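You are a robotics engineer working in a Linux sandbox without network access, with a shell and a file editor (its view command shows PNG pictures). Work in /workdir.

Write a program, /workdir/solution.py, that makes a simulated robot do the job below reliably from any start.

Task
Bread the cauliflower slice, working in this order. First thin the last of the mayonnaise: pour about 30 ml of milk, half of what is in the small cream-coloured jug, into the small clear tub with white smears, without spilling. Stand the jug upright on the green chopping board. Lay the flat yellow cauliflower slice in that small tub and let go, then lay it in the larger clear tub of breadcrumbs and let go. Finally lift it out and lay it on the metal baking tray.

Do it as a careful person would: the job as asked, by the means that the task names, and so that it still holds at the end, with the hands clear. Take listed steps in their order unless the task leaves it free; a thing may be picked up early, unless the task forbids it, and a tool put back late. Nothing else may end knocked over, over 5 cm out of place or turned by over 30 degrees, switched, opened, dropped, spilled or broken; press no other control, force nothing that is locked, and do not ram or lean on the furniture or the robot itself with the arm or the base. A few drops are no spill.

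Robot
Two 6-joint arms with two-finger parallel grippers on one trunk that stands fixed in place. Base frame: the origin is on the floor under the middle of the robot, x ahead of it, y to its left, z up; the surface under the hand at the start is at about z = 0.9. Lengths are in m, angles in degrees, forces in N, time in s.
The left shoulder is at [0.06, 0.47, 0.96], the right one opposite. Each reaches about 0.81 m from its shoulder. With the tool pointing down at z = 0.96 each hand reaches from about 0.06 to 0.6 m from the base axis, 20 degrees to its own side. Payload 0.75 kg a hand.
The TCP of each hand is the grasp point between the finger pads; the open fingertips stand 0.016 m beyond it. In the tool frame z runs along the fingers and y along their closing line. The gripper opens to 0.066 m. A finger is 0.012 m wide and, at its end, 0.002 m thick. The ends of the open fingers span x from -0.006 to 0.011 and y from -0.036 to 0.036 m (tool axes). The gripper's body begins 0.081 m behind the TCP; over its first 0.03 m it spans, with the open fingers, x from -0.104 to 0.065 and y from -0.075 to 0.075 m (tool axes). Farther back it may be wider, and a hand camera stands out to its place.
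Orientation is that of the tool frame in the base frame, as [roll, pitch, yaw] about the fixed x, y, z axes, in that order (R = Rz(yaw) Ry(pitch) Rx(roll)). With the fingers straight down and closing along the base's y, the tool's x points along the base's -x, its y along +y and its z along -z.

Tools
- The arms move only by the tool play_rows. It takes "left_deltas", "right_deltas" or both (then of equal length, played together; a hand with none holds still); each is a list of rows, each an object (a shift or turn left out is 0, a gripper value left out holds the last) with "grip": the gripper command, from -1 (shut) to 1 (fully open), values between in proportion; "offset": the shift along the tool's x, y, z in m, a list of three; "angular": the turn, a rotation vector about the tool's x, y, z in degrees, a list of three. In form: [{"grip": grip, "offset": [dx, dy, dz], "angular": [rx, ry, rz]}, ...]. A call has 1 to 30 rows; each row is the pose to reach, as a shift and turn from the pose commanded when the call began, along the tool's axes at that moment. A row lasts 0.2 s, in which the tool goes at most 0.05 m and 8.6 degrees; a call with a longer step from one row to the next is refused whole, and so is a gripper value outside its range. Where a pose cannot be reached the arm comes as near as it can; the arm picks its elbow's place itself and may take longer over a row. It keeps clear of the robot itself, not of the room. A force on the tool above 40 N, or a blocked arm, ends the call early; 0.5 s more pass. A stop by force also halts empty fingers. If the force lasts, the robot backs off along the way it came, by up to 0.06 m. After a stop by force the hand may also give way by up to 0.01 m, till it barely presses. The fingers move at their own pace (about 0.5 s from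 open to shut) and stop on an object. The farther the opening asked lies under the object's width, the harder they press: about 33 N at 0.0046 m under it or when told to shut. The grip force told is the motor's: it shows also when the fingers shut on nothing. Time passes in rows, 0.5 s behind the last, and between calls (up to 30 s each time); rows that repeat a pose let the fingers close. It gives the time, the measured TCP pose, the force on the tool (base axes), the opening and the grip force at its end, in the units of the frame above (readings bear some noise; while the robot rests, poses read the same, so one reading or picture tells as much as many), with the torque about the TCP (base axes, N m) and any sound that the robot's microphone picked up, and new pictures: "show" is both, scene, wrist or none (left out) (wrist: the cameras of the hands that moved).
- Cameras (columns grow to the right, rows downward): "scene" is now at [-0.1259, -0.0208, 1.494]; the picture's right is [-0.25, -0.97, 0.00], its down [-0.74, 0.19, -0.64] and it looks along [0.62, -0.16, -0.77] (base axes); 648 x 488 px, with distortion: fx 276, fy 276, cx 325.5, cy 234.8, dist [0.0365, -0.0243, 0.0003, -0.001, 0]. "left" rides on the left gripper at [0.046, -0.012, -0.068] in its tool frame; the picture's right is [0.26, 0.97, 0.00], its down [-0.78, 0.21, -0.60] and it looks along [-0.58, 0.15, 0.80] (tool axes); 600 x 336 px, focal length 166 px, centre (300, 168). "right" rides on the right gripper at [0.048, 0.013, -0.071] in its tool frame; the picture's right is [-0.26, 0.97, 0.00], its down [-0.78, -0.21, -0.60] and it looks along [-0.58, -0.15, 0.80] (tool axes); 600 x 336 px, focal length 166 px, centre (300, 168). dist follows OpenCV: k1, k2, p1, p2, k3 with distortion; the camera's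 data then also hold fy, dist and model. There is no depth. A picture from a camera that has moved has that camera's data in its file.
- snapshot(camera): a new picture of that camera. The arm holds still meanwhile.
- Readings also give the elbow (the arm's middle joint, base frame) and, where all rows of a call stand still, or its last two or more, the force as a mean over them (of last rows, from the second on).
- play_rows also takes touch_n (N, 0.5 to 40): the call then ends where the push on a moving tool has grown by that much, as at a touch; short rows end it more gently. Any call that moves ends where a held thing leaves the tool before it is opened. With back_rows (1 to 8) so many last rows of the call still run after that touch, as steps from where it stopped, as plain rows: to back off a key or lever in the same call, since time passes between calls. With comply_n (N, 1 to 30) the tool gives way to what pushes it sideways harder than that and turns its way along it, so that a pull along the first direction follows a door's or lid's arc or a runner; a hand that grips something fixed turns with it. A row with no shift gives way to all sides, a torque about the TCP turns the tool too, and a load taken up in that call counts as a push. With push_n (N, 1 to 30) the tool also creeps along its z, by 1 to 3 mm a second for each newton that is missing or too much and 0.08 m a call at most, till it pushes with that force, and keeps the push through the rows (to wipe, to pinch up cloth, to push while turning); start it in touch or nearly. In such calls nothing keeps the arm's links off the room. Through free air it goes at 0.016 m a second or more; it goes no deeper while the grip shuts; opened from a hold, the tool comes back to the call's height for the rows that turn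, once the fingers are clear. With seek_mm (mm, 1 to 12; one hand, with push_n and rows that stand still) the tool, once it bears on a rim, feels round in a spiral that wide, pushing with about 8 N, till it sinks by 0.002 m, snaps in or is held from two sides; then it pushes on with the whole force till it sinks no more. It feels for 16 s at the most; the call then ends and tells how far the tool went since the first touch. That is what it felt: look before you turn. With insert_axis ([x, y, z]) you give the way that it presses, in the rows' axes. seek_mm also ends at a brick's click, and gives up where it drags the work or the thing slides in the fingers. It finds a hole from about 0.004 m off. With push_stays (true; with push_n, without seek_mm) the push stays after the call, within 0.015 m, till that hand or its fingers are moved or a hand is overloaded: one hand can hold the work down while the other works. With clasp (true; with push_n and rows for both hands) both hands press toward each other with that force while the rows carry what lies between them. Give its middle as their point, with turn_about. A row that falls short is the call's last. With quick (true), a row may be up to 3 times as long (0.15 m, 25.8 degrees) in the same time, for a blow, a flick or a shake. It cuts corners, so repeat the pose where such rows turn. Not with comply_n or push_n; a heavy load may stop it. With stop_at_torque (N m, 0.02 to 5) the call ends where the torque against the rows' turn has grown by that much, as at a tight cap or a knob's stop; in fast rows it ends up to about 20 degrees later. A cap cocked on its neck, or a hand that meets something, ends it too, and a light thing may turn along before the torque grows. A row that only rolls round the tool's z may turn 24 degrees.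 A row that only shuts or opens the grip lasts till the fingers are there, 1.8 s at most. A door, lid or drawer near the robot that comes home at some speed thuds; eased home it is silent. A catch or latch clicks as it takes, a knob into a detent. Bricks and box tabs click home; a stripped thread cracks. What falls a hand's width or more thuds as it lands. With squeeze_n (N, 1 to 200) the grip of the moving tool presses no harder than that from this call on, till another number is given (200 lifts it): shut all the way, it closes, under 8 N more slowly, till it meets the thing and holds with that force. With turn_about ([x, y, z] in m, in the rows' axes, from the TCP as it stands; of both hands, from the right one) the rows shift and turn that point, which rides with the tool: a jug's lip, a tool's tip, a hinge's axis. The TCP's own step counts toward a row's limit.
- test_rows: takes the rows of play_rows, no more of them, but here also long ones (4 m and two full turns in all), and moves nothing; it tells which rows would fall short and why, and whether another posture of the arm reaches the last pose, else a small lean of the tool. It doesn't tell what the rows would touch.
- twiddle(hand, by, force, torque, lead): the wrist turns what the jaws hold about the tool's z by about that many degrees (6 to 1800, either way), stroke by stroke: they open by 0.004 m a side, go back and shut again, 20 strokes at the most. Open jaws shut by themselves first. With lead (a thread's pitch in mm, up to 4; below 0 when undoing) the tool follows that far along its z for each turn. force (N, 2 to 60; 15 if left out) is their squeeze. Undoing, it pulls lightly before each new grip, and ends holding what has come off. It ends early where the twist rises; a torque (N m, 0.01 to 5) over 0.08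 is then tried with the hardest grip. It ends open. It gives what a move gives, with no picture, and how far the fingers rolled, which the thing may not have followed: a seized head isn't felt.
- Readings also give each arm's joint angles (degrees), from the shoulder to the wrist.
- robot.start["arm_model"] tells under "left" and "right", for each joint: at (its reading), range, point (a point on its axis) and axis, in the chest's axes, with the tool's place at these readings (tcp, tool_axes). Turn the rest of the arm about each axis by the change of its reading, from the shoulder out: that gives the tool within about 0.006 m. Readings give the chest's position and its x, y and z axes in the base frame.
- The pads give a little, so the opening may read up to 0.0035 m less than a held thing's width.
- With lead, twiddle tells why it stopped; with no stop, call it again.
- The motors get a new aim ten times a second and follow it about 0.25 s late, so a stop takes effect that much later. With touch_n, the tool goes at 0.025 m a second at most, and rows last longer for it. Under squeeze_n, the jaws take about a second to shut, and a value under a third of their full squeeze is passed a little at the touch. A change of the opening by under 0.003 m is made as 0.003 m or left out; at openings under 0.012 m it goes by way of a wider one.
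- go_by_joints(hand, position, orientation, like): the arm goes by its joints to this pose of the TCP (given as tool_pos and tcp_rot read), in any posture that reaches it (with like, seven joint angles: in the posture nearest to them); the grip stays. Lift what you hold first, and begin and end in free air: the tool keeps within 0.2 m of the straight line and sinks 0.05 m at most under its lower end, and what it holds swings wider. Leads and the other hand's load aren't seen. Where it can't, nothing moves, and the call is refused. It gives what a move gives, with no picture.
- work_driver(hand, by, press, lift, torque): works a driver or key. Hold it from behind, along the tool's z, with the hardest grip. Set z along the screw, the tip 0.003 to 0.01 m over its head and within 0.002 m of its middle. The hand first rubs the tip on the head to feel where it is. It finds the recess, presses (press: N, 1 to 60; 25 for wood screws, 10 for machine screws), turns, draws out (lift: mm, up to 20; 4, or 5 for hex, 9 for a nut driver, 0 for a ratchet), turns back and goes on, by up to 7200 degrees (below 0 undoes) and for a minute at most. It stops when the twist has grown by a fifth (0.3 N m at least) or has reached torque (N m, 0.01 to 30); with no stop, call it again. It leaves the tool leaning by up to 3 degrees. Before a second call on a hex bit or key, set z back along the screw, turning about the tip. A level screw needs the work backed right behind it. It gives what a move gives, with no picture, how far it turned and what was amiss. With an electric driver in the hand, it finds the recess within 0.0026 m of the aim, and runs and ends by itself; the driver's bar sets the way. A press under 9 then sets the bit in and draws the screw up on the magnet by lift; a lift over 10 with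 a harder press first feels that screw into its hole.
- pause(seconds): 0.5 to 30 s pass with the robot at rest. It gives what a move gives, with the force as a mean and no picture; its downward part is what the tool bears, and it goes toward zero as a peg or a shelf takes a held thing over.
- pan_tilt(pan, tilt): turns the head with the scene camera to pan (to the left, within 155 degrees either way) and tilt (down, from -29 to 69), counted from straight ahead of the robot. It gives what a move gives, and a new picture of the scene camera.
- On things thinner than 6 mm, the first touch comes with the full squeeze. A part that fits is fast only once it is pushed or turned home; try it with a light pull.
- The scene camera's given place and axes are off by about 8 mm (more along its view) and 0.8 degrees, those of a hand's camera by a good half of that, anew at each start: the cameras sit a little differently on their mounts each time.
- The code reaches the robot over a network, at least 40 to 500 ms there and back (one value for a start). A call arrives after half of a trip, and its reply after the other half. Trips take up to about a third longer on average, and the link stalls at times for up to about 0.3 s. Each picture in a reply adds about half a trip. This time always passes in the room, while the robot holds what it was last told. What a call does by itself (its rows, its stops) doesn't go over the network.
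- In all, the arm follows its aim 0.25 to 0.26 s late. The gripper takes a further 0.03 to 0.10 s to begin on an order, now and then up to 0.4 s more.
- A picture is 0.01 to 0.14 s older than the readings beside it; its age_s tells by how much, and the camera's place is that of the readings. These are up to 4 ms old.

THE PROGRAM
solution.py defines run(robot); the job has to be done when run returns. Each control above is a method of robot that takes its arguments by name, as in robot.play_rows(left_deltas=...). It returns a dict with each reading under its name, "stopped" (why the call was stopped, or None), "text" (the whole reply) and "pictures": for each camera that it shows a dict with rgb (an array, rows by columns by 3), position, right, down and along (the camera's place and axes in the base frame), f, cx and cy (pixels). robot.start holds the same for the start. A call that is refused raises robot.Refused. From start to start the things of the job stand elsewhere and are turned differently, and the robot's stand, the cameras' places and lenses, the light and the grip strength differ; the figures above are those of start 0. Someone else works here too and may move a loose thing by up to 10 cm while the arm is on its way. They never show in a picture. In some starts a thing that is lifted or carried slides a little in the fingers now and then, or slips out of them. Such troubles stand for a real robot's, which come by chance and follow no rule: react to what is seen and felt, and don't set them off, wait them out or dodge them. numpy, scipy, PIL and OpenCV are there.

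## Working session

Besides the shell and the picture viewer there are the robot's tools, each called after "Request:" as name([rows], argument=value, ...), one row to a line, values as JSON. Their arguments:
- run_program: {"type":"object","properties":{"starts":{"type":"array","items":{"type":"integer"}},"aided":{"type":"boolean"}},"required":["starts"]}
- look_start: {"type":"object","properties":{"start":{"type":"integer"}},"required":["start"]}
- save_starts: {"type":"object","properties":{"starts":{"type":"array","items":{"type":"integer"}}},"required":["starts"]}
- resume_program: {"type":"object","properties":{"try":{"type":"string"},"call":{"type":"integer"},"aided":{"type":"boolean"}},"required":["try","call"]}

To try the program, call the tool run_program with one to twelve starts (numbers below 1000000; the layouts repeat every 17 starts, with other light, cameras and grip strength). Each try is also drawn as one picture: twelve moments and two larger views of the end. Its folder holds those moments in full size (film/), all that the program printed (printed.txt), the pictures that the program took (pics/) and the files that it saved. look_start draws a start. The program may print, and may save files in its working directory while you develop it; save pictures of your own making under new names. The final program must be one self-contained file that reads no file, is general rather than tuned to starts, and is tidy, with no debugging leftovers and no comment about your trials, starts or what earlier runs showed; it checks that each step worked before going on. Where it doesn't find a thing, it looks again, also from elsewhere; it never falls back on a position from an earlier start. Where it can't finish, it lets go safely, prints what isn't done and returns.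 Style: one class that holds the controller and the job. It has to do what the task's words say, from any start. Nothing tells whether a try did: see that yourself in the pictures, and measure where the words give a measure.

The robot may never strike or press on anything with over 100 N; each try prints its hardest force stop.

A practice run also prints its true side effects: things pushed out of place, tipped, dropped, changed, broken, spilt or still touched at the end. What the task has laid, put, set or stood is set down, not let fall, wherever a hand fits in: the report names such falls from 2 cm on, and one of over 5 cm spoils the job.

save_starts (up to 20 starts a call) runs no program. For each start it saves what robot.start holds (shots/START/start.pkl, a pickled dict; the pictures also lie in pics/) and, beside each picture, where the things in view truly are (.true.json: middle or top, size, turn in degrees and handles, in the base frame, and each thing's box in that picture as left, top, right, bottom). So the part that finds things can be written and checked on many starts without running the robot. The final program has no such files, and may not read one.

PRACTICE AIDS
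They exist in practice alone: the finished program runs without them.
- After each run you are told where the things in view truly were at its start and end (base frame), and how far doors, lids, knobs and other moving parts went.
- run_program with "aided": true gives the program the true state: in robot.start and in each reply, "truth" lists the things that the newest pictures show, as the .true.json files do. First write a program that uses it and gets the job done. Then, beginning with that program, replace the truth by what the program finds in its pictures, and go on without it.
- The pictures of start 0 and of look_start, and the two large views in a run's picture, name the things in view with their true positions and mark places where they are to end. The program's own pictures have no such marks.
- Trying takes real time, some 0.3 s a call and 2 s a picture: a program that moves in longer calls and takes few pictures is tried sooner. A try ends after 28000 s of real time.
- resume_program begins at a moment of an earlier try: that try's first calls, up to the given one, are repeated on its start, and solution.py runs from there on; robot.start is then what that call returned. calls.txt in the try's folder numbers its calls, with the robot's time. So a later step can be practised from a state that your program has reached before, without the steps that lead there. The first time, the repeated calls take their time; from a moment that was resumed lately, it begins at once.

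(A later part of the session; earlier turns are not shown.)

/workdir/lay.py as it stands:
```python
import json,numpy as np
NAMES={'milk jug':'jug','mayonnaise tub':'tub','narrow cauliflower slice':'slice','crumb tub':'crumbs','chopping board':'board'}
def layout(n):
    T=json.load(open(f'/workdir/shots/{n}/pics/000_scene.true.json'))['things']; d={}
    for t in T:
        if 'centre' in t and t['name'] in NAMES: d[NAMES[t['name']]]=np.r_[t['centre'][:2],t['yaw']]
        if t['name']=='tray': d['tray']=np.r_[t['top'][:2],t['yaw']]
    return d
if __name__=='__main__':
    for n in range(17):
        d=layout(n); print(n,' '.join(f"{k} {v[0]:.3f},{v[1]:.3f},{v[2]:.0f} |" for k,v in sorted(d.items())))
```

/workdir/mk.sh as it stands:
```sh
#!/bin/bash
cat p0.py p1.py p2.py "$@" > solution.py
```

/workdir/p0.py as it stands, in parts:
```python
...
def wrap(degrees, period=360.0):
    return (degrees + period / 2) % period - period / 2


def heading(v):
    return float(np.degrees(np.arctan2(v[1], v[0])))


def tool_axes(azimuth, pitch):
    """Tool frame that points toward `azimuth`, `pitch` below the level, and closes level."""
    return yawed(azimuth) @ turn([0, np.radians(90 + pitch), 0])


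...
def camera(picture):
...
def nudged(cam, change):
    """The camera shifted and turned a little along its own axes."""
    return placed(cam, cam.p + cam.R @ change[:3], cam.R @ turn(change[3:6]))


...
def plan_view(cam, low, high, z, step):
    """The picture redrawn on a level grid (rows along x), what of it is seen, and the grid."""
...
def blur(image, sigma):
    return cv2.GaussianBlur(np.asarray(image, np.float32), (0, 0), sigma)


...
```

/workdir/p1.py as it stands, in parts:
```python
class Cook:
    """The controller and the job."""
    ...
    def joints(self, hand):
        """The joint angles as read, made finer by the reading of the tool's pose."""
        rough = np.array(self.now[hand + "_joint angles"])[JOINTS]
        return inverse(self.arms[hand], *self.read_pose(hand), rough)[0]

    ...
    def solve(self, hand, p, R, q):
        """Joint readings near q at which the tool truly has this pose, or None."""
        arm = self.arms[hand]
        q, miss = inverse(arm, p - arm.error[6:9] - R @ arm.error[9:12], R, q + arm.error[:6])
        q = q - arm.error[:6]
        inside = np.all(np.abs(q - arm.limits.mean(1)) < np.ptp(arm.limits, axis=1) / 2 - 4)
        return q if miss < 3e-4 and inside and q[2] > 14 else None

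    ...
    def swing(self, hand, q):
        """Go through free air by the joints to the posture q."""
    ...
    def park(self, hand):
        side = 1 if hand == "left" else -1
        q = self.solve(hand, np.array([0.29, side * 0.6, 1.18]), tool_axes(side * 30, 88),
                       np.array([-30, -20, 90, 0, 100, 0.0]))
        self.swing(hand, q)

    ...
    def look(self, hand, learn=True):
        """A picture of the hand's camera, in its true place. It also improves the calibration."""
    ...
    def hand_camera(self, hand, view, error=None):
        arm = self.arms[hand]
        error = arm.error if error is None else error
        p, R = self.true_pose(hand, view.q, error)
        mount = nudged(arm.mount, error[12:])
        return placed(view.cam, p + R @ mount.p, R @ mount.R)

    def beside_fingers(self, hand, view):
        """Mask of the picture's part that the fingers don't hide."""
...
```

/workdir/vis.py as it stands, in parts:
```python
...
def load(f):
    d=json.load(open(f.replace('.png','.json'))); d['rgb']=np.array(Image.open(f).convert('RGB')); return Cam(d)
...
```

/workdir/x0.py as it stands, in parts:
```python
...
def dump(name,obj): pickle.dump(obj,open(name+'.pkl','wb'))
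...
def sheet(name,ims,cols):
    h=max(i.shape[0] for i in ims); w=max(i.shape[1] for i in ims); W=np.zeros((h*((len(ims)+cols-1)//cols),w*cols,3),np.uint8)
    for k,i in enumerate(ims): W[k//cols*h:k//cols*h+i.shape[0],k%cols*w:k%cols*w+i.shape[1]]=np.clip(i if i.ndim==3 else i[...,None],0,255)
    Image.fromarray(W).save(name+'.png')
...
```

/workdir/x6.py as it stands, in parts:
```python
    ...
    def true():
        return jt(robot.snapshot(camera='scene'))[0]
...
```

```bash
cd /workdir && ls runs && ls runs/016_start20/pics && python lay.py && cat mont.py crop.py tr.py && python -c "
import json;print(json.dumps(json.load(open('shots/0/pics/000_scene.true.json')))[:3500])"
```

```text
002_start0
003_start17
004_start1
005_start0
006_start0
007_start0
008_start2
009_start0
010_start0
011_start0
012_start0
013_start0
014_start0
015_start0
016_start20
016_start21
016_start22
016_start23
016_start24
016_start25
016_start26
016_start27
016_start28
016_start29
016_start30
016_start31
000_left.json
000_left.png
000_right.json
000_right.png
000_scene.json
000_scene.png
003_scene.json
003_scene.png
005_right.json
005_right.png
008_right.json
008_right.png
0 board 0.388,0.211,16 | crumbs 0.336,-0.480,-87 | jug 0.518,-0.040,0 | slice 0.300,-0.010,67 | tray 0.670,-0.250,-90 | tub 0.420,-0.170,-90 |
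1 board 0.404,0.243,-79 | crumbs 0.362,-0.522,-123 | jug 0.518,-0.090,0 | slice 0.386,-0.063,-120 | tray 0.670,-0.300,-90 | tub 0.388,-0.246,-84 |
2 board 0.420,0.222,-140 | crumbs 0.323,-0.532,1 | jug 0.518,-0.140,0 | slice 0.354,-0.041,-116 | tray 0.670,-0.350,-90 | tub 0.420,-0.270,-90 |
3 board 0.348,0.293,178 | crumbs 0.354,-0.407,-88 | jug 0.518,-0.040,0 | slice 0.278,0.003,-2 | tray 0.670,-0.250,-90 | tub 0.301,-0.177,111 |
4 board 0.401,0.266,33 | crumbs 0.343,-0.407,80 | jug 0.518,-0.040,0 | slice 0.356,0.004,146 | tray 0.670,-0.250,-90 | tub 0.420,-0.170,-90 |
5 board 0.403,0.205,82 | crumbs 0.383,-0.527,-1 | jug 0.568,-0.140,0 | slice 0.338,-0.113,-108 | tray 0.720,-0.350,-90 | tub 0.419,-0.281,177 |
6 board 0.397,0.147,65 | crumbs 0.360,-0.551,-121 | jug 0.518,-0.190,0 | slice 0.271,-0.118,-70 | tray 0.670,-0.400,-90 | tub 0.353,-0.295,177 |
7 board 0.441,0.230,162 | crumbs 0.381,-0.521,9 | jug 0.568,-0.140,0 | slice 0.360,-0.097,66 | tray 0.720,-0.350,-90 | tub 0.376,-0.294,179 |
8 board 0.438,0.248,-155 | crumbs 0.402,-0.524,-94 | jug 0.568,-0.090,0 | slice 0.330,-0.052,-93 | tray 0.720,-0.300,-90 | tub 0.496,-0.221,-180 |
9 crumbs 0.332,-0.525,173 | jug 0.518,-0.140,0 | slice 0.283,-0.084,-25 | tray 0.670,-0.350,-90 | tub 0.424,-0.279,173 |
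10 board 0.466,0.170,6 | crumbs 0.329,-0.487,114 | jug 0.518,-0.090,0 | slice 0.344,-0.036,127 | tray 0.670,-0.300,-90 | tub 0.313,-0.229,95 |
11 board 0.378,0.273,10 | crumbs 0.333,-0.421,-2 | jug 0.518,-0.040,0 | slice 0.375,-0.038,-171 | tray 0.670,-0.250,-90 | tub 0.420,-0.170,-90 |
12 board 0.358,0.176,154 | crumbs 0.322,-0.570,92 | jug 0.518,-0.140,0 | slice 0.338,-0.126,-91 | tray 0.670,-0.350,-90 | tub 0.419,-0.282,-179 |
13 board 0.358,0.309,-176 | crumbs 0.342,-0.428,54 | jug 0.518,-0.040,0 | slice 0.390,-0.009,-106 | tray 0.670,-0.250,-90 | tub 0.405,-0.182,-4 |
14 board 0.464,0.231,8 | crumbs 0.350,-0.386,-74 | jug 0.518,-0.040,0 | slice 0.311,-0.012,-153 | tray 0.670,-0.250,-90 | tub 0.420,-0.170,-90 |
15 board 0.373,0.325,-164 | crumbs 0.373,-0.466,91 | jug 0.518,-0.040,0 | slice 0.283,0.017,148 | tray 0.670,-0.250,-90 | tub 0.421,-0.179,171 |
16 board 0.403,0.250,99 | crumbs 0.354,-0.568,-91 | jug 0.518,-0.090,0 | slice 0.388,-0.055,-74 | tray 0.670,-0.300,-90 | tub 0.376,-0.236,-10 |
import sys,glob
from PIL import Image, ImageDraw
out=sys.argv[1]; cols=int(sys.argv[2]); sc=float(sys.argv[3]); fs=sys.argv[4:]
ims=[Image.open(f).convert('RGB') for f in fs]
w=int(max(i.width for i in ims)*sc); h=int(max(i.height for i in ims)*sc)
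W=Image.new('RGB',(w*cols,h*((len(ims)+cols-1)//cols)))
for k,(i,f) in enumerate(zip(ims,fs)):
    i=i.resize((int(i.width*sc),int(i.height*sc)),Image.BICUBIC); ImageDraw.Draw(i).text((3,3),f.split('/')[-1],fill=(255,0,255))
    W.paste(i,((k%cols)*w,(k//cols)*h))
W.save(out)
import sys
from PIL import Image, ImageDraw
out=sys.argv[1]; cols=int(sys.argv[2]); sc=float(sys.argv[3]); box=tuple(map(int,sys.argv[4].split(','))); fs=sys.argv[5:]
ims=[Image.open(f).convert('RGB').crop(box) for f in fs]
w=int(ims[0].width*sc); h=int(ims[0].height*sc)
W=Image.new('RGB',(w*cols,h*((len(ims)+cols-1)//cols)))
for k,(i,f) in enumerate(zip(ims,fs)):
    i=i.resize((w,h),Image.BICUBIC); ImageDraw.Draw(i).text((3,3),f.split('/')[-1],fill=(255,0,255))
    W.paste(i,((k%cols)*w,(k//cols)*h))
W.save(out)
import json,pickle,sys
for s in map(int,sys.argv[1:]):
    d=pickle.load(open(f'shots/{s}/start.pkl','rb'))
    T=json.load(open(f'shots/{s}/pics/000_scene.true.json'))['things']
    print(s,'R',d['right_tool_pos'],'L',d['left_tool_pos'],d['head pan, tilt'],d['chest position'], d['pictures']['scene']['f'],d['pictures']['right']['f'])
    for t in T:
        if 'drawer' in t['name']: continue
        if 'top' in t and t['name']!='tray': continue
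        print('    ',t['name'][:14].ljust(14),t.get('centre',t.get('top')),t.get('size'),t.get('yaw'),t.get('handles',''))
{"time_s": 0.0, "things": [{"name": "milk jug", "centre": [0.518, -0.04, 0.95], "size": [0.115, 0.075, 0.1], "yaw": 0.0, "tilt": 0, "foot_top_z": [0.9, 1.0], "handles": [[0.571, -0.04, 0.964]], "box": [268, 172, 295, 214]}, {"name": "mayonnaise tub", "centre": [0.42, -0.17, 0.92], "size": [0.152, 0.149, 0.04], "yaw": -90.0, "tilt": 0, "foot_top_z": [0.9, 0.94], "box": [304, 191, 360, 233]}, {"name": "chopping board", "top": [0.388, 0.211, 0.907], "size": [0.28, 0.18], "yaw": 16.0}, {"name": "narrow cauliflower slice", "centre": [0.3, -0.01, 0.908], "size": [0.119, 0.062, 0.016], "yaw": 67.0, "tilt": 0, "foot_top_z": [0.9, 0.916], "box": [259, 249, 307, 272]}, {"name": "mayo tub", "top": [0.42, -0.17, 0.904], "size": [0.086, 0.084], "yaw": -90.0}, {"name": "crumb tub", "top": [0.336, -0.48, 0.904], "size": [0.122, 0.13], "yaw": -87.0}, {"name": "tray", "top": [0.67, -0.25, 0.904], "size": [0.355, 0.235], "yaw": -90.0}, {"name": "crumb tub", "centre": [0.336, -0.48, 0.926], "size": [0.202, 0.216, 0.052], "yaw": -87.0, "tilt": 0, "foot_top_z": [0.9, 0.952], "box": [406, 181, 491, 243]}, {"name": "chopping board", "centre": [0.388, 0.211, 0.903], "size": [0.3, 0.2, 0.007], "yaw": 16.0, "tilt": 0, "foot_top_z": [0.9, 0.907], "box": [146, 205, 251, 317]}, {"name": "top right drawer unit drawer", "centre": [0.459, -0.4, 0.781], "handles": [[0.212, -0.4, 0.797]], "moves": "slides", "axis": [-1.0, 0.0, 0.0], "now": 0.0, "shut_open": [0.0, 0.475], "box": [354, 248, 485, 295]}]}
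```

View /workdir/start0/pics/000_scene.png

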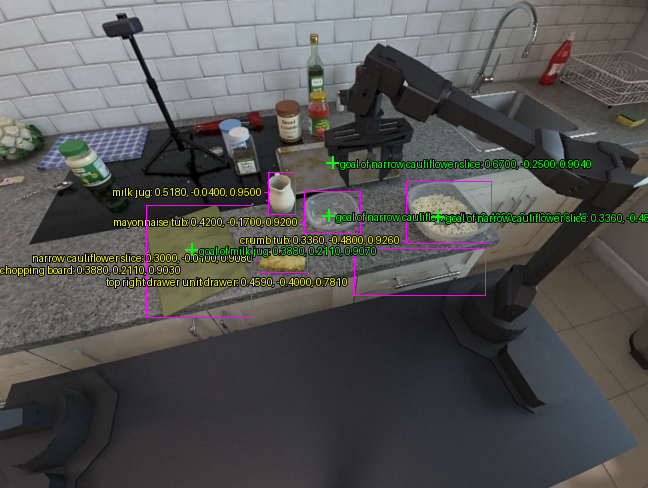

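```bash
cd /workdir && cat runs/016_start20/pics/003_scene.json; echo; cat > ld.py <<'E'
import json,numpy as np
from PIL import Image
exec(open('/workdir/p0.py').read()); exec(open('/workdir/x0.py').read())
from lay import layout
def load(path):
    d=json.load(open(path+'.json')); 
    d=d.get('camera',d)
    d['rgb']=np.array(Image.open(path+'.png').convert('RGB'))
    c=camera(d); c.free=np.ones(c.rgb.shape[:2],np.float32); return c
E
cat > t9.py <<'E'
from ld import *
ims=[]
for s in range(20,32):
    c=load(f'runs/016_start{s}/pics/003_scene')
    rgb,seen,g=plan_view(c,(0.18,-0.75),(0.9,0.55),0.905,0.002)
    ims.append((rgb*seen[...,None])[::-1,::-1])
sheet('v/plan',ims,3)
E
python t9.py
```

```text
{"position": [-0.1213, -0.0135, 1.4984], "right": [-0.1556, -0.9878, 0.0], "down": [-0.7233, 0.1139, -0.681], "along": [0.6727, -0.106, -0.7322], "f": 344.3, "cx": 325.5, "cy": 234.8, "fy": 344.3, "dist": [0.0365, -0.0243, 0.0003, -0.001, 0], "model": "radial", "age_s": 0.021}
```

View /workdir/v/plan.png

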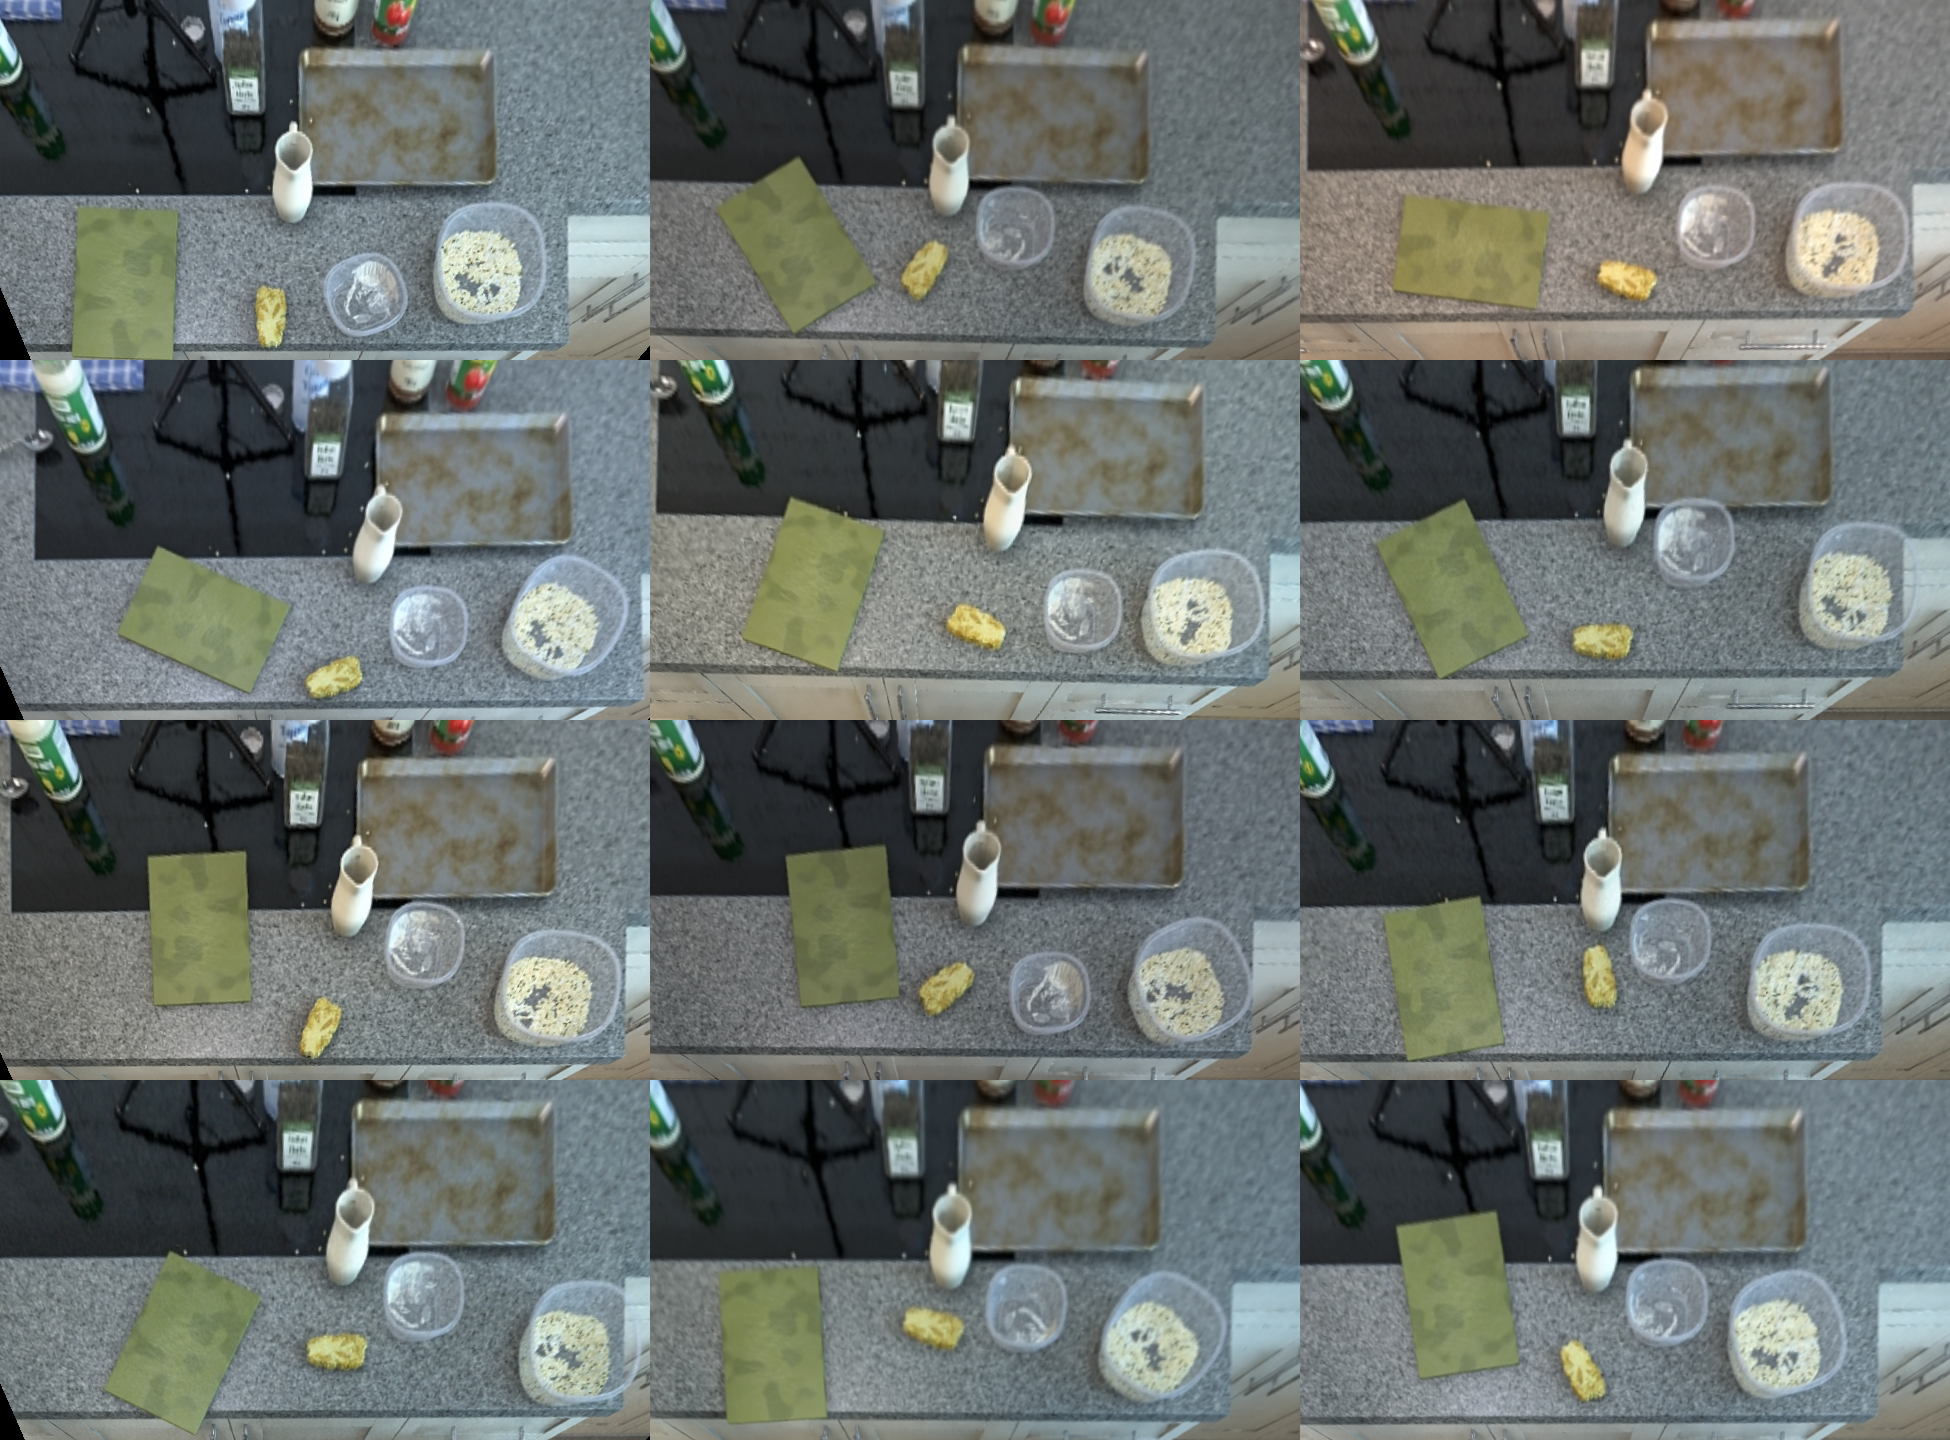

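```bash
cd /workdir && cat > t9.py <<'E'
from ld import *
ims=[]
for s in range(20,32):
    c=load(f'runs/016_start{s}/pics/003_scene'); L=layout(s%17)
    if 'board' not in L: L['board']=np.array([.488,.159,2])
    rgb,seen,g=plan_view(c,(0.22,-0.6),(0.52,0.5),0.9,0.003); grey=np.median(blur(rgb,2)[seen],0)
    rgb,seen,g=plan_view(c,(0.18,-0.75),(0.9,0.55),0.905,0.002)
    n=blur(rgb,1.5)/grey; m=n.mean(2)+0.1
    yel=((n[...,0]+n[...,1])/2-n[...,2])/m; grn=(n[...,1]-n[...,0])/m
    out=f'{s} {grey.round()}'
    for k,r in (('board',.07),('slice',.02),('crumbs',.045),('tray',.1),('jug',.015)):
        sel=np.linalg.norm(g[...,:2]-L[k][:2],axis=2)<r
        out+=f' | {k} y {np.median(yel[sel]):.2f} g {np.median(grn[sel]):.2f} m {np.median(m[sel]):.2f}'
    print(out)
    if s in (20,22,30):
        ims+=[(128+yel*200)[::-1,::-1],(128+grn*600)[::-1,::-1],(m*100)[::-1,::-1]]
sheet('v/plan',ims,3)
E
python t9.py; grep -i -n "slice" runs/008_start2/*.txt | head
```

```text
20 [126. 138. 139.] | board y 0.30 g 0.00 m 1.03 | slice y 0.40 g -0.11 m 1.40 | crumbs y 0.11 g -0.05 m 1.61 | tray y 0.10 g -0.07 m 0.97 | jug y 0.04 g -0.04 m 1.88
21 [113. 117. 112.] | board y 0.29 g 0.01 m 1.06 | slice y 0.41 g -0.10 m 1.43 | crumbs y 0.07 g -0.01 m 1.57 | tray y 0.08 g -0.05 m 0.96 | jug y 0.08 g -0.06 m 1.72
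22 [145. 137. 123.] | board y 0.30 g 0.02 m 1.03 | slice y 0.38 g -0.08 m 1.44 | crumbs y 0.03 g 0.00 m 1.56 | tray y 0.04 g -0.03 m 0.96 | jug y -0.03 g 0.02 m 1.87
23 [130. 140. 142.] | board y 0.28 g 0.01 m 1.05 | slice y 0.38 g -0.09 m 1.42 | crumbs y 0.10 g -0.03 m 1.56 | tray y 0.06 g -0.04 m 0.99 | jug y 0.10 g -0.08 m 1.59
24 [141. 144. 135.] | board y 0.31 g 0.02 m 1.02 | slice y 0.43 g -0.10 m 1.35 | crumbs y 0.02 g 0.00 m 1.54 | tray y 0.03 g -0.00 m 0.95 | jug y 0.16 g -0.09 m 1.51
25 [120. 128. 125.] | board y 0.29 g 0.02 m 1.04 | slice y 0.39 g -0.09 m 1.40 | crumbs y 0.06 g -0.01 m 1.54 | tray y 0.07 g -0.04 m 0.97 | jug y 0.07 g -0.05 m 1.59
26 [129. 133. 127.] | board y 0.32 g 0.02 m 1.02 | slice y 0.36 g -0.06 m 1.49 | crumbs y 0.07 g -0.01 m 1.56 | tray y 0.06 g -0.03 m 0.99 | jug y 0.14 g -0.08 m 1.58
27 [108. 113. 111.] | board y 0.32 g 0.02 m 1.02 | slice y 0.49 g -0.11 m 1.33 | crumbs y 0.05 g -0.01 m 1.59 | tray y 0.06 g -0.04 m 1.02 | jug y 0.11 g -0.06 m 1.43
28 [121. 129. 125.] | board y 0.27 g 0.01 m 1.06 | slice y 0.39 g -0.10 m 1.34 | crumbs y 0.06 g -0.01 m 1.58 | tray y 0.05 g -0.04 m 0.98 | jug y 0.09 g -0.07 m 1.61
29 [119. 131. 128.] | board y 0.27 g 0.01 m 1.10 | slice y 0.42 g -0.09 m 1.28 | crumbs y 0.06 g -0.02 m 1.54 | tray y 0.05 g -0.04 m 1.01 | jug y 0.04 g -0.03 m 1.61
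30 [119. 130. 122.] | board y 0.30 g -0.00 m 1.07 | slice y 0.42 g -0.12 m 1.30 | crumbs y 0.01 g -0.00 m 1.58 | tray y 0.01 g -0.03 m 0.99 | jug y 0.09 g -0.07 m 1.62
31 [126. 136. 137.] | board y 0.31 g 0.01 m 1.03 | slice y 0.40 g -0.10 m 1.42 | crumbs y 0.09 g -0.02 m 1.51 | tray y 0.07 g -0.04 m 0.97 | jug y 0.06 g -0.04 m 1.74
```

View /workdir/v/plan.png

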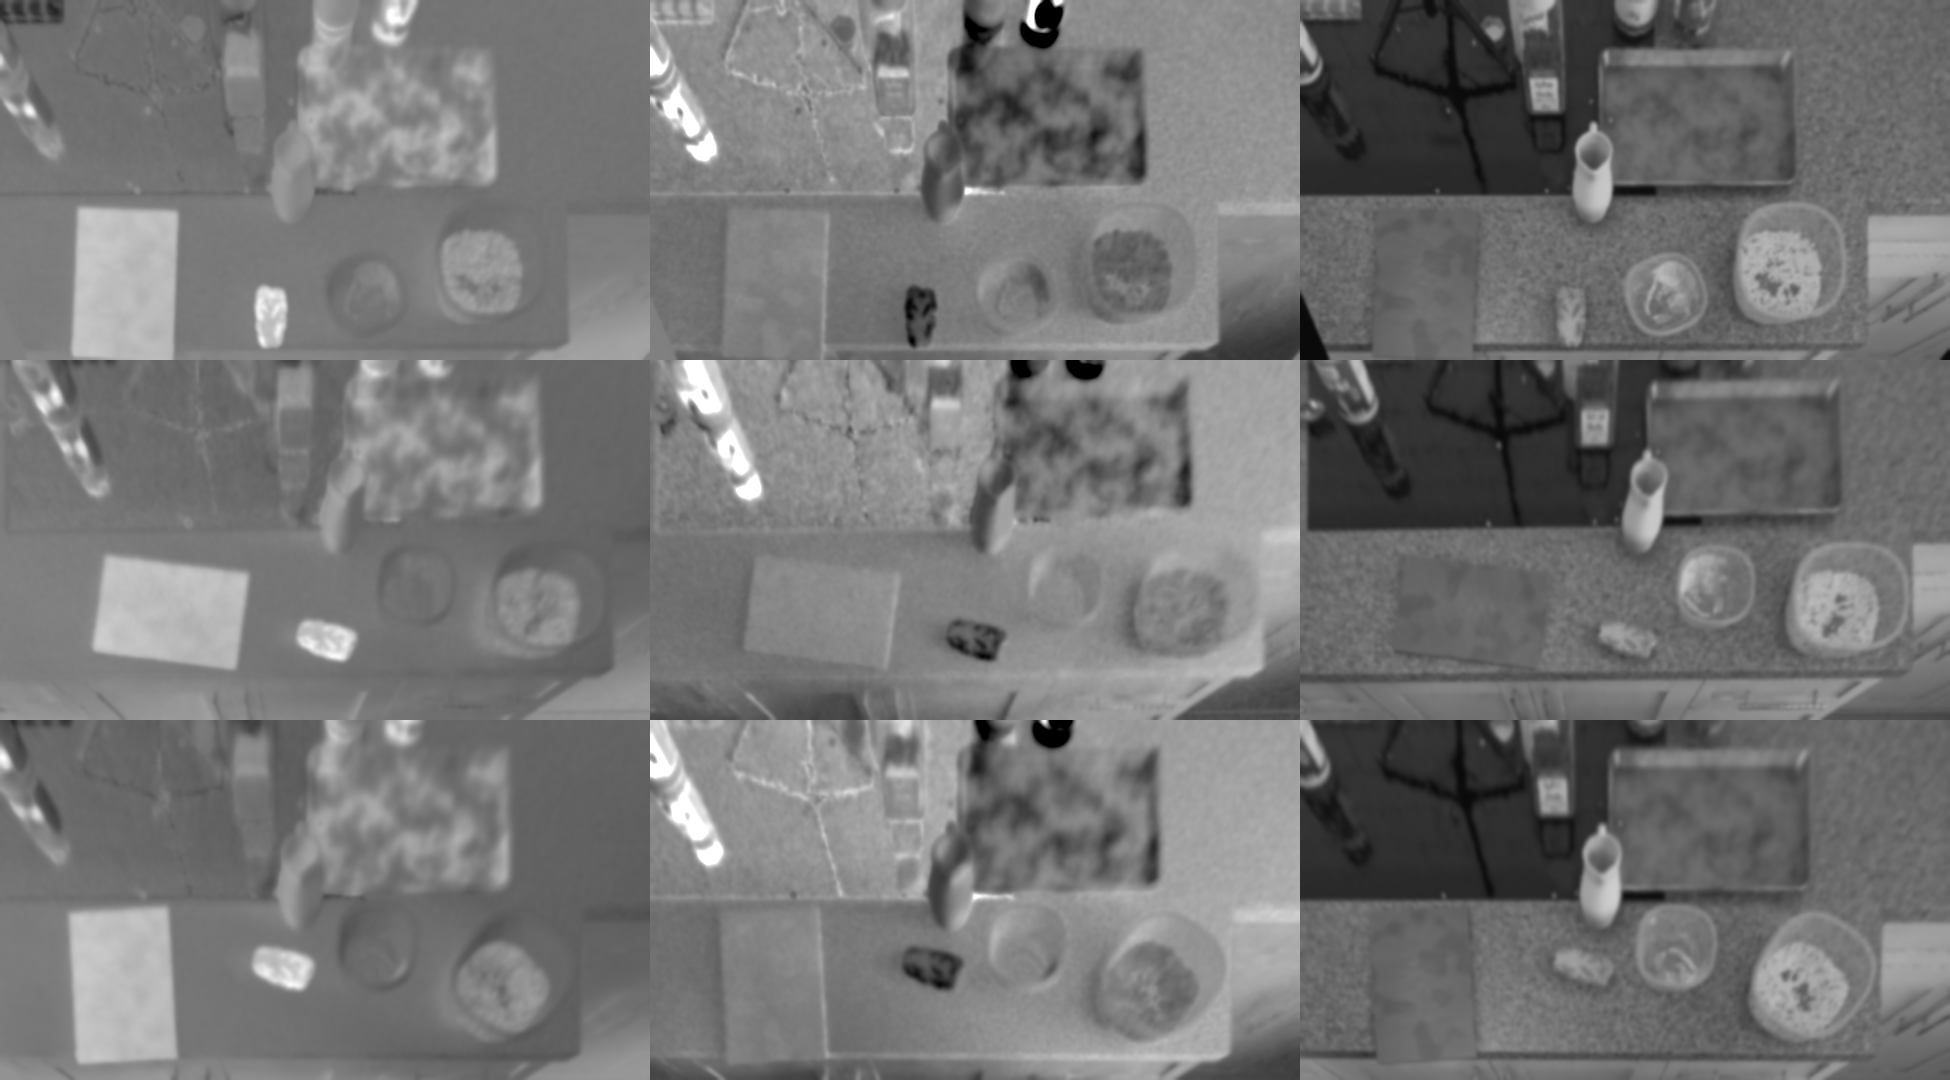

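```bash
cd /workdir && cat >> ld.py <<'E'
import pickle
exec(open('/workdir/p1.py').read()+open('/workdir/p2.py').read())
def offline(n=0):
    return Cook(Record(start=pickle.load(open(f'/workdir/shots/{n}/start.pkl','rb'))))
E
cat > t10.py <<'E'
from ld import *
c=offline(); a=c.arms['right']; print(a.limits.T, a.points.round(3), a.tcp)
S=np.array([.06,-.47])
for z in (0.919,0.96,1.0,1.05):
  for pitch in (90,85,80,75,70,65,60):
    best=0
    q=np.array([0,0,70,0,100,0.])
    for r in np.arange(.4,.8,.005):
        q2=c.solve('right',np.r_[S+[r,0],z],tool_axes(0,pitch),q)
        if q2 is None: break
        q=q2; best=r
    print(z,pitch,round(best,3),q.round(),end=' | ')
  print()
for n in range(17):
    L=layout(n); d=L['slice'][:2]-S; t=L['tub'][:2]-S
    print(n,'slice r %.3f rel yaw %.0f'%(np.linalg.norm(d),wrap(L['slice'][2]-heading(d),180)),'tub r %.3f'%np.linalg.norm(t),'crumbs r %.3f'%np.linalg.norm(L['crumbs'][:2]-S))
E
python t10.py; grep -n -i "slice" runs/008_start2/printed.txt | head -5; ls runs/008_start2
```

```text
[[-175. -104.    2. -175. -105. -175.]
 [ 175.   70.  178.  175.  126.  175.]] [[ 0.06  -0.47   0.912]
 [ 0.06  -0.47   0.96 ]
 [ 0.102 -0.421  1.259]
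 [ 0.227 -0.277  1.318]
 [ 0.29  -0.204  1.347]
 [ 0.29  -0.205  1.242]] [ 0.2891589 -0.2056578  1.1474   ]
0.919 90 0.58 [ 0. 56. 25.  0. 98. -0.] | 0.919 85 0.6 [ 0. 59. 21.  0. 95. -0.] | 0.919 80 0.62 [ 0. 62. 15.  0. 93. -0.] | 0.919 75 0.635 [ 0. 58. 23. -0. 84. -0.] | 0.919 70 0.655 [ 0. 61. 18. -0. 80. -0.] | 0.919 65 0.67 [ 0. 59. 24. -0. 72. -0.] | 0.919 60 0.69 [ 0. 63. 18. -0. 69. -0.] | 
0.96 90 0.57 [  0.  55.  20.   0. 105.  -0.] | 0.96 85 0.585 [ 0. 53. 25.  0. 97. -0.] | 0.96 80 0.605 [ 0. 54. 22.  0. 94. -0.] | 0.96 75 0.625 [ 0. 57. 18. -0. 90. -0.] | 0.96 70 0.64 [ 0. 54. 25. -0. 81. -0.] | 0.96 65 0.66 [ 0. 56. 22. -0. 77. -0.] | 0.96 60 0.68 [ 0. 60. 16. -0. 74. -0.] | 
1.0 90 0.555 [  0.  52.  19.   0. 110.  -0.] | 1.0 85 0.57 [  0.  49.  24.   0. 102.  -0.] | 1.0 80 0.59 [ 0. 51. 21.  0. 98. -0.] | 1.0 75 0.61 [ 0. 53. 18. -0. 94. -0.] | 1.0 70 0.625 [ 0. 50. 25. -0. 85. -0.] | 1.0 65 0.645 [ 0. 51. 23. -0. 81. -0.] | 1.0 60 0.665 [ 0. 54. 20. -0. 76. -0.] | 
1.05 90 0.53 [  0.  46.  20.   0. 114.  -0.] | 1.05 85 0.545 [  0.  43.  25.   0. 107.  -0.] | 1.05 80 0.565 [  0.  45.  23.   0. 103.  -0.] | 1.05 75 0.585 [ 0. 46. 21. -0. 98. -0.] | 1.05 70 0.605 [ 0. 47. 20. -0. 93. -0.] | 1.05 65 0.625 [ 0. 49. 18. -0. 88. -0.] | 1.05 60 0.645 [ 0. 50. 17. -0. 83. -0.] | 
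0 slice r 0.519 rel yaw 5 tub r 0.469 crumbs r 0.276
1 slice r 0.521 rel yaw 9 tub r 0.397 crumbs r 0.306
2 slice r 0.520 rel yaw 8 tub r 0.412 crumbs r 0.270
3 slice r 0.521 rel yaw -67 tub r 0.379 crumbs r 0.301
4 slice r 0.559 rel yaw 88 tub r 0.469 crumbs r 0.290
5 slice r 0.452 rel yaw 20 tub r 0.406 crumbs r 0.328
6 slice r 0.410 rel yaw 51 tub r 0.341 crumbs r 0.311
7 slice r 0.479 rel yaw 15 tub r 0.362 crumbs r 0.325
8 slice r 0.498 rel yaw 30 tub r 0.502 crumbs r 0.346
9 slice r 0.446 rel yaw -85 tub r 0.411 crumbs r 0.278
10 slice r 0.519 rel yaw 70 tub r 0.349 crumbs r 0.270
11 slice r 0.535 rel yaw -45 tub r 0.469 crumbs r 0.277
12 slice r 0.442 rel yaw 38 tub r 0.405 crumbs r 0.280
13 slice r 0.567 rel yaw 20 tub r 0.449 crumbs r 0.285
14 slice r 0.522 rel yaw -34 tub r 0.469 crumbs r 0.302
15 slice r 0.536 rel yaw 83 tub r 0.464 crumbs r 0.313
16 slice r 0.529 rel yaw 54 tub r 0.393 crumbs r 0.310
calls.txt
film
film.png
log.pkl
pics
printed.txt
solution.py
```

```bash
cd /workdir
cat > x7.py <<'E'
def run(robot):
    c=Cook(robot); h='right'; out={'truth':[]}; log=[]; c.note=lambda *w: log.append(w)
    c.park('left'); c.park('right')
    c.now=robot.pan_tilt(pan=-9,tilt=47); c.map=camera(c.now['pictures']['scene']); out['truth'].append(c.now['truth'])
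    errs=[]
    for p,az,pitch,seed in [((0.36,-0.42,1.1),0,100,None),((0.36,-0.22,1.09),70,90,None),((0.33,-0.08,1.08),10,85,None),((0.3,-0.14,1.12),100,75,None),((0.44,-0.24,1.12),80,60,[25,30,70,-110,-56,90.]),((0.4,-0.1,1.1),85,50,None)]:
        c.swing(h,c.solve(h,np.array(p),tool_axes(az,pitch),c.joints(h) if seed is None else np.array(seed))); c.look(h); errs.append((c.arms[h].error.copy(),c.scene_error.copy()))
    out['views']=[c.hand_camera(h,v) for v in c.arms[h].views]
    for v,w in zip(out['views'],c.arms[h].views): v.free=c.beside_fingers(h,w)
    out['scene']=nudged(c.map,c.scene_error); out['raw']=c.map; out['errs']=errs; out['log']=log
    r=robot.snapshot(camera='scene'); out['truth'].append(r['truth']); out['late']=nudged(camera(r['pictures']['scene']),c.scene_error)
    c.robot=None; c.note=None; out['state']=vars(c); dump('data',out); print(log[-1])
E
cat > t10.py <<'E'
from ld import *
c=offline(); q=np.array([-30,-20,90,0,100,0.])
for p,az,pitch,seed in [((0.36,-0.42,1.1),0,100,None),((0.36,-0.22,1.09),70,90,None),((0.33,-0.08,1.08),10,85,None),((0.3,-0.14,1.12),100,75,None),((0.44,-0.24,1.12),80,60,[25,30,70,-110,-56,90.]),((0.4,-0.1,1.1),85,50,None)]:
    q=c.solve('right',np.array(p),tool_axes(az,pitch),q if seed is None else np.array(seed)); print(q.round())
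E
python t10.py; ./mk.sh x0.py x7.py
```

```text
[  9.  -4.  87.   2. 106.   9.]
[ 40.   6.  76.  -0.  97. -30.]
[57. 22. 55. -4. 99. 46.]
[ 48.   4.  75.  12.  92. -50.]
[  20.    6.   77. -154.  -82.  120.]
[  36.   10.   79. -148.  -66.  125.]
```

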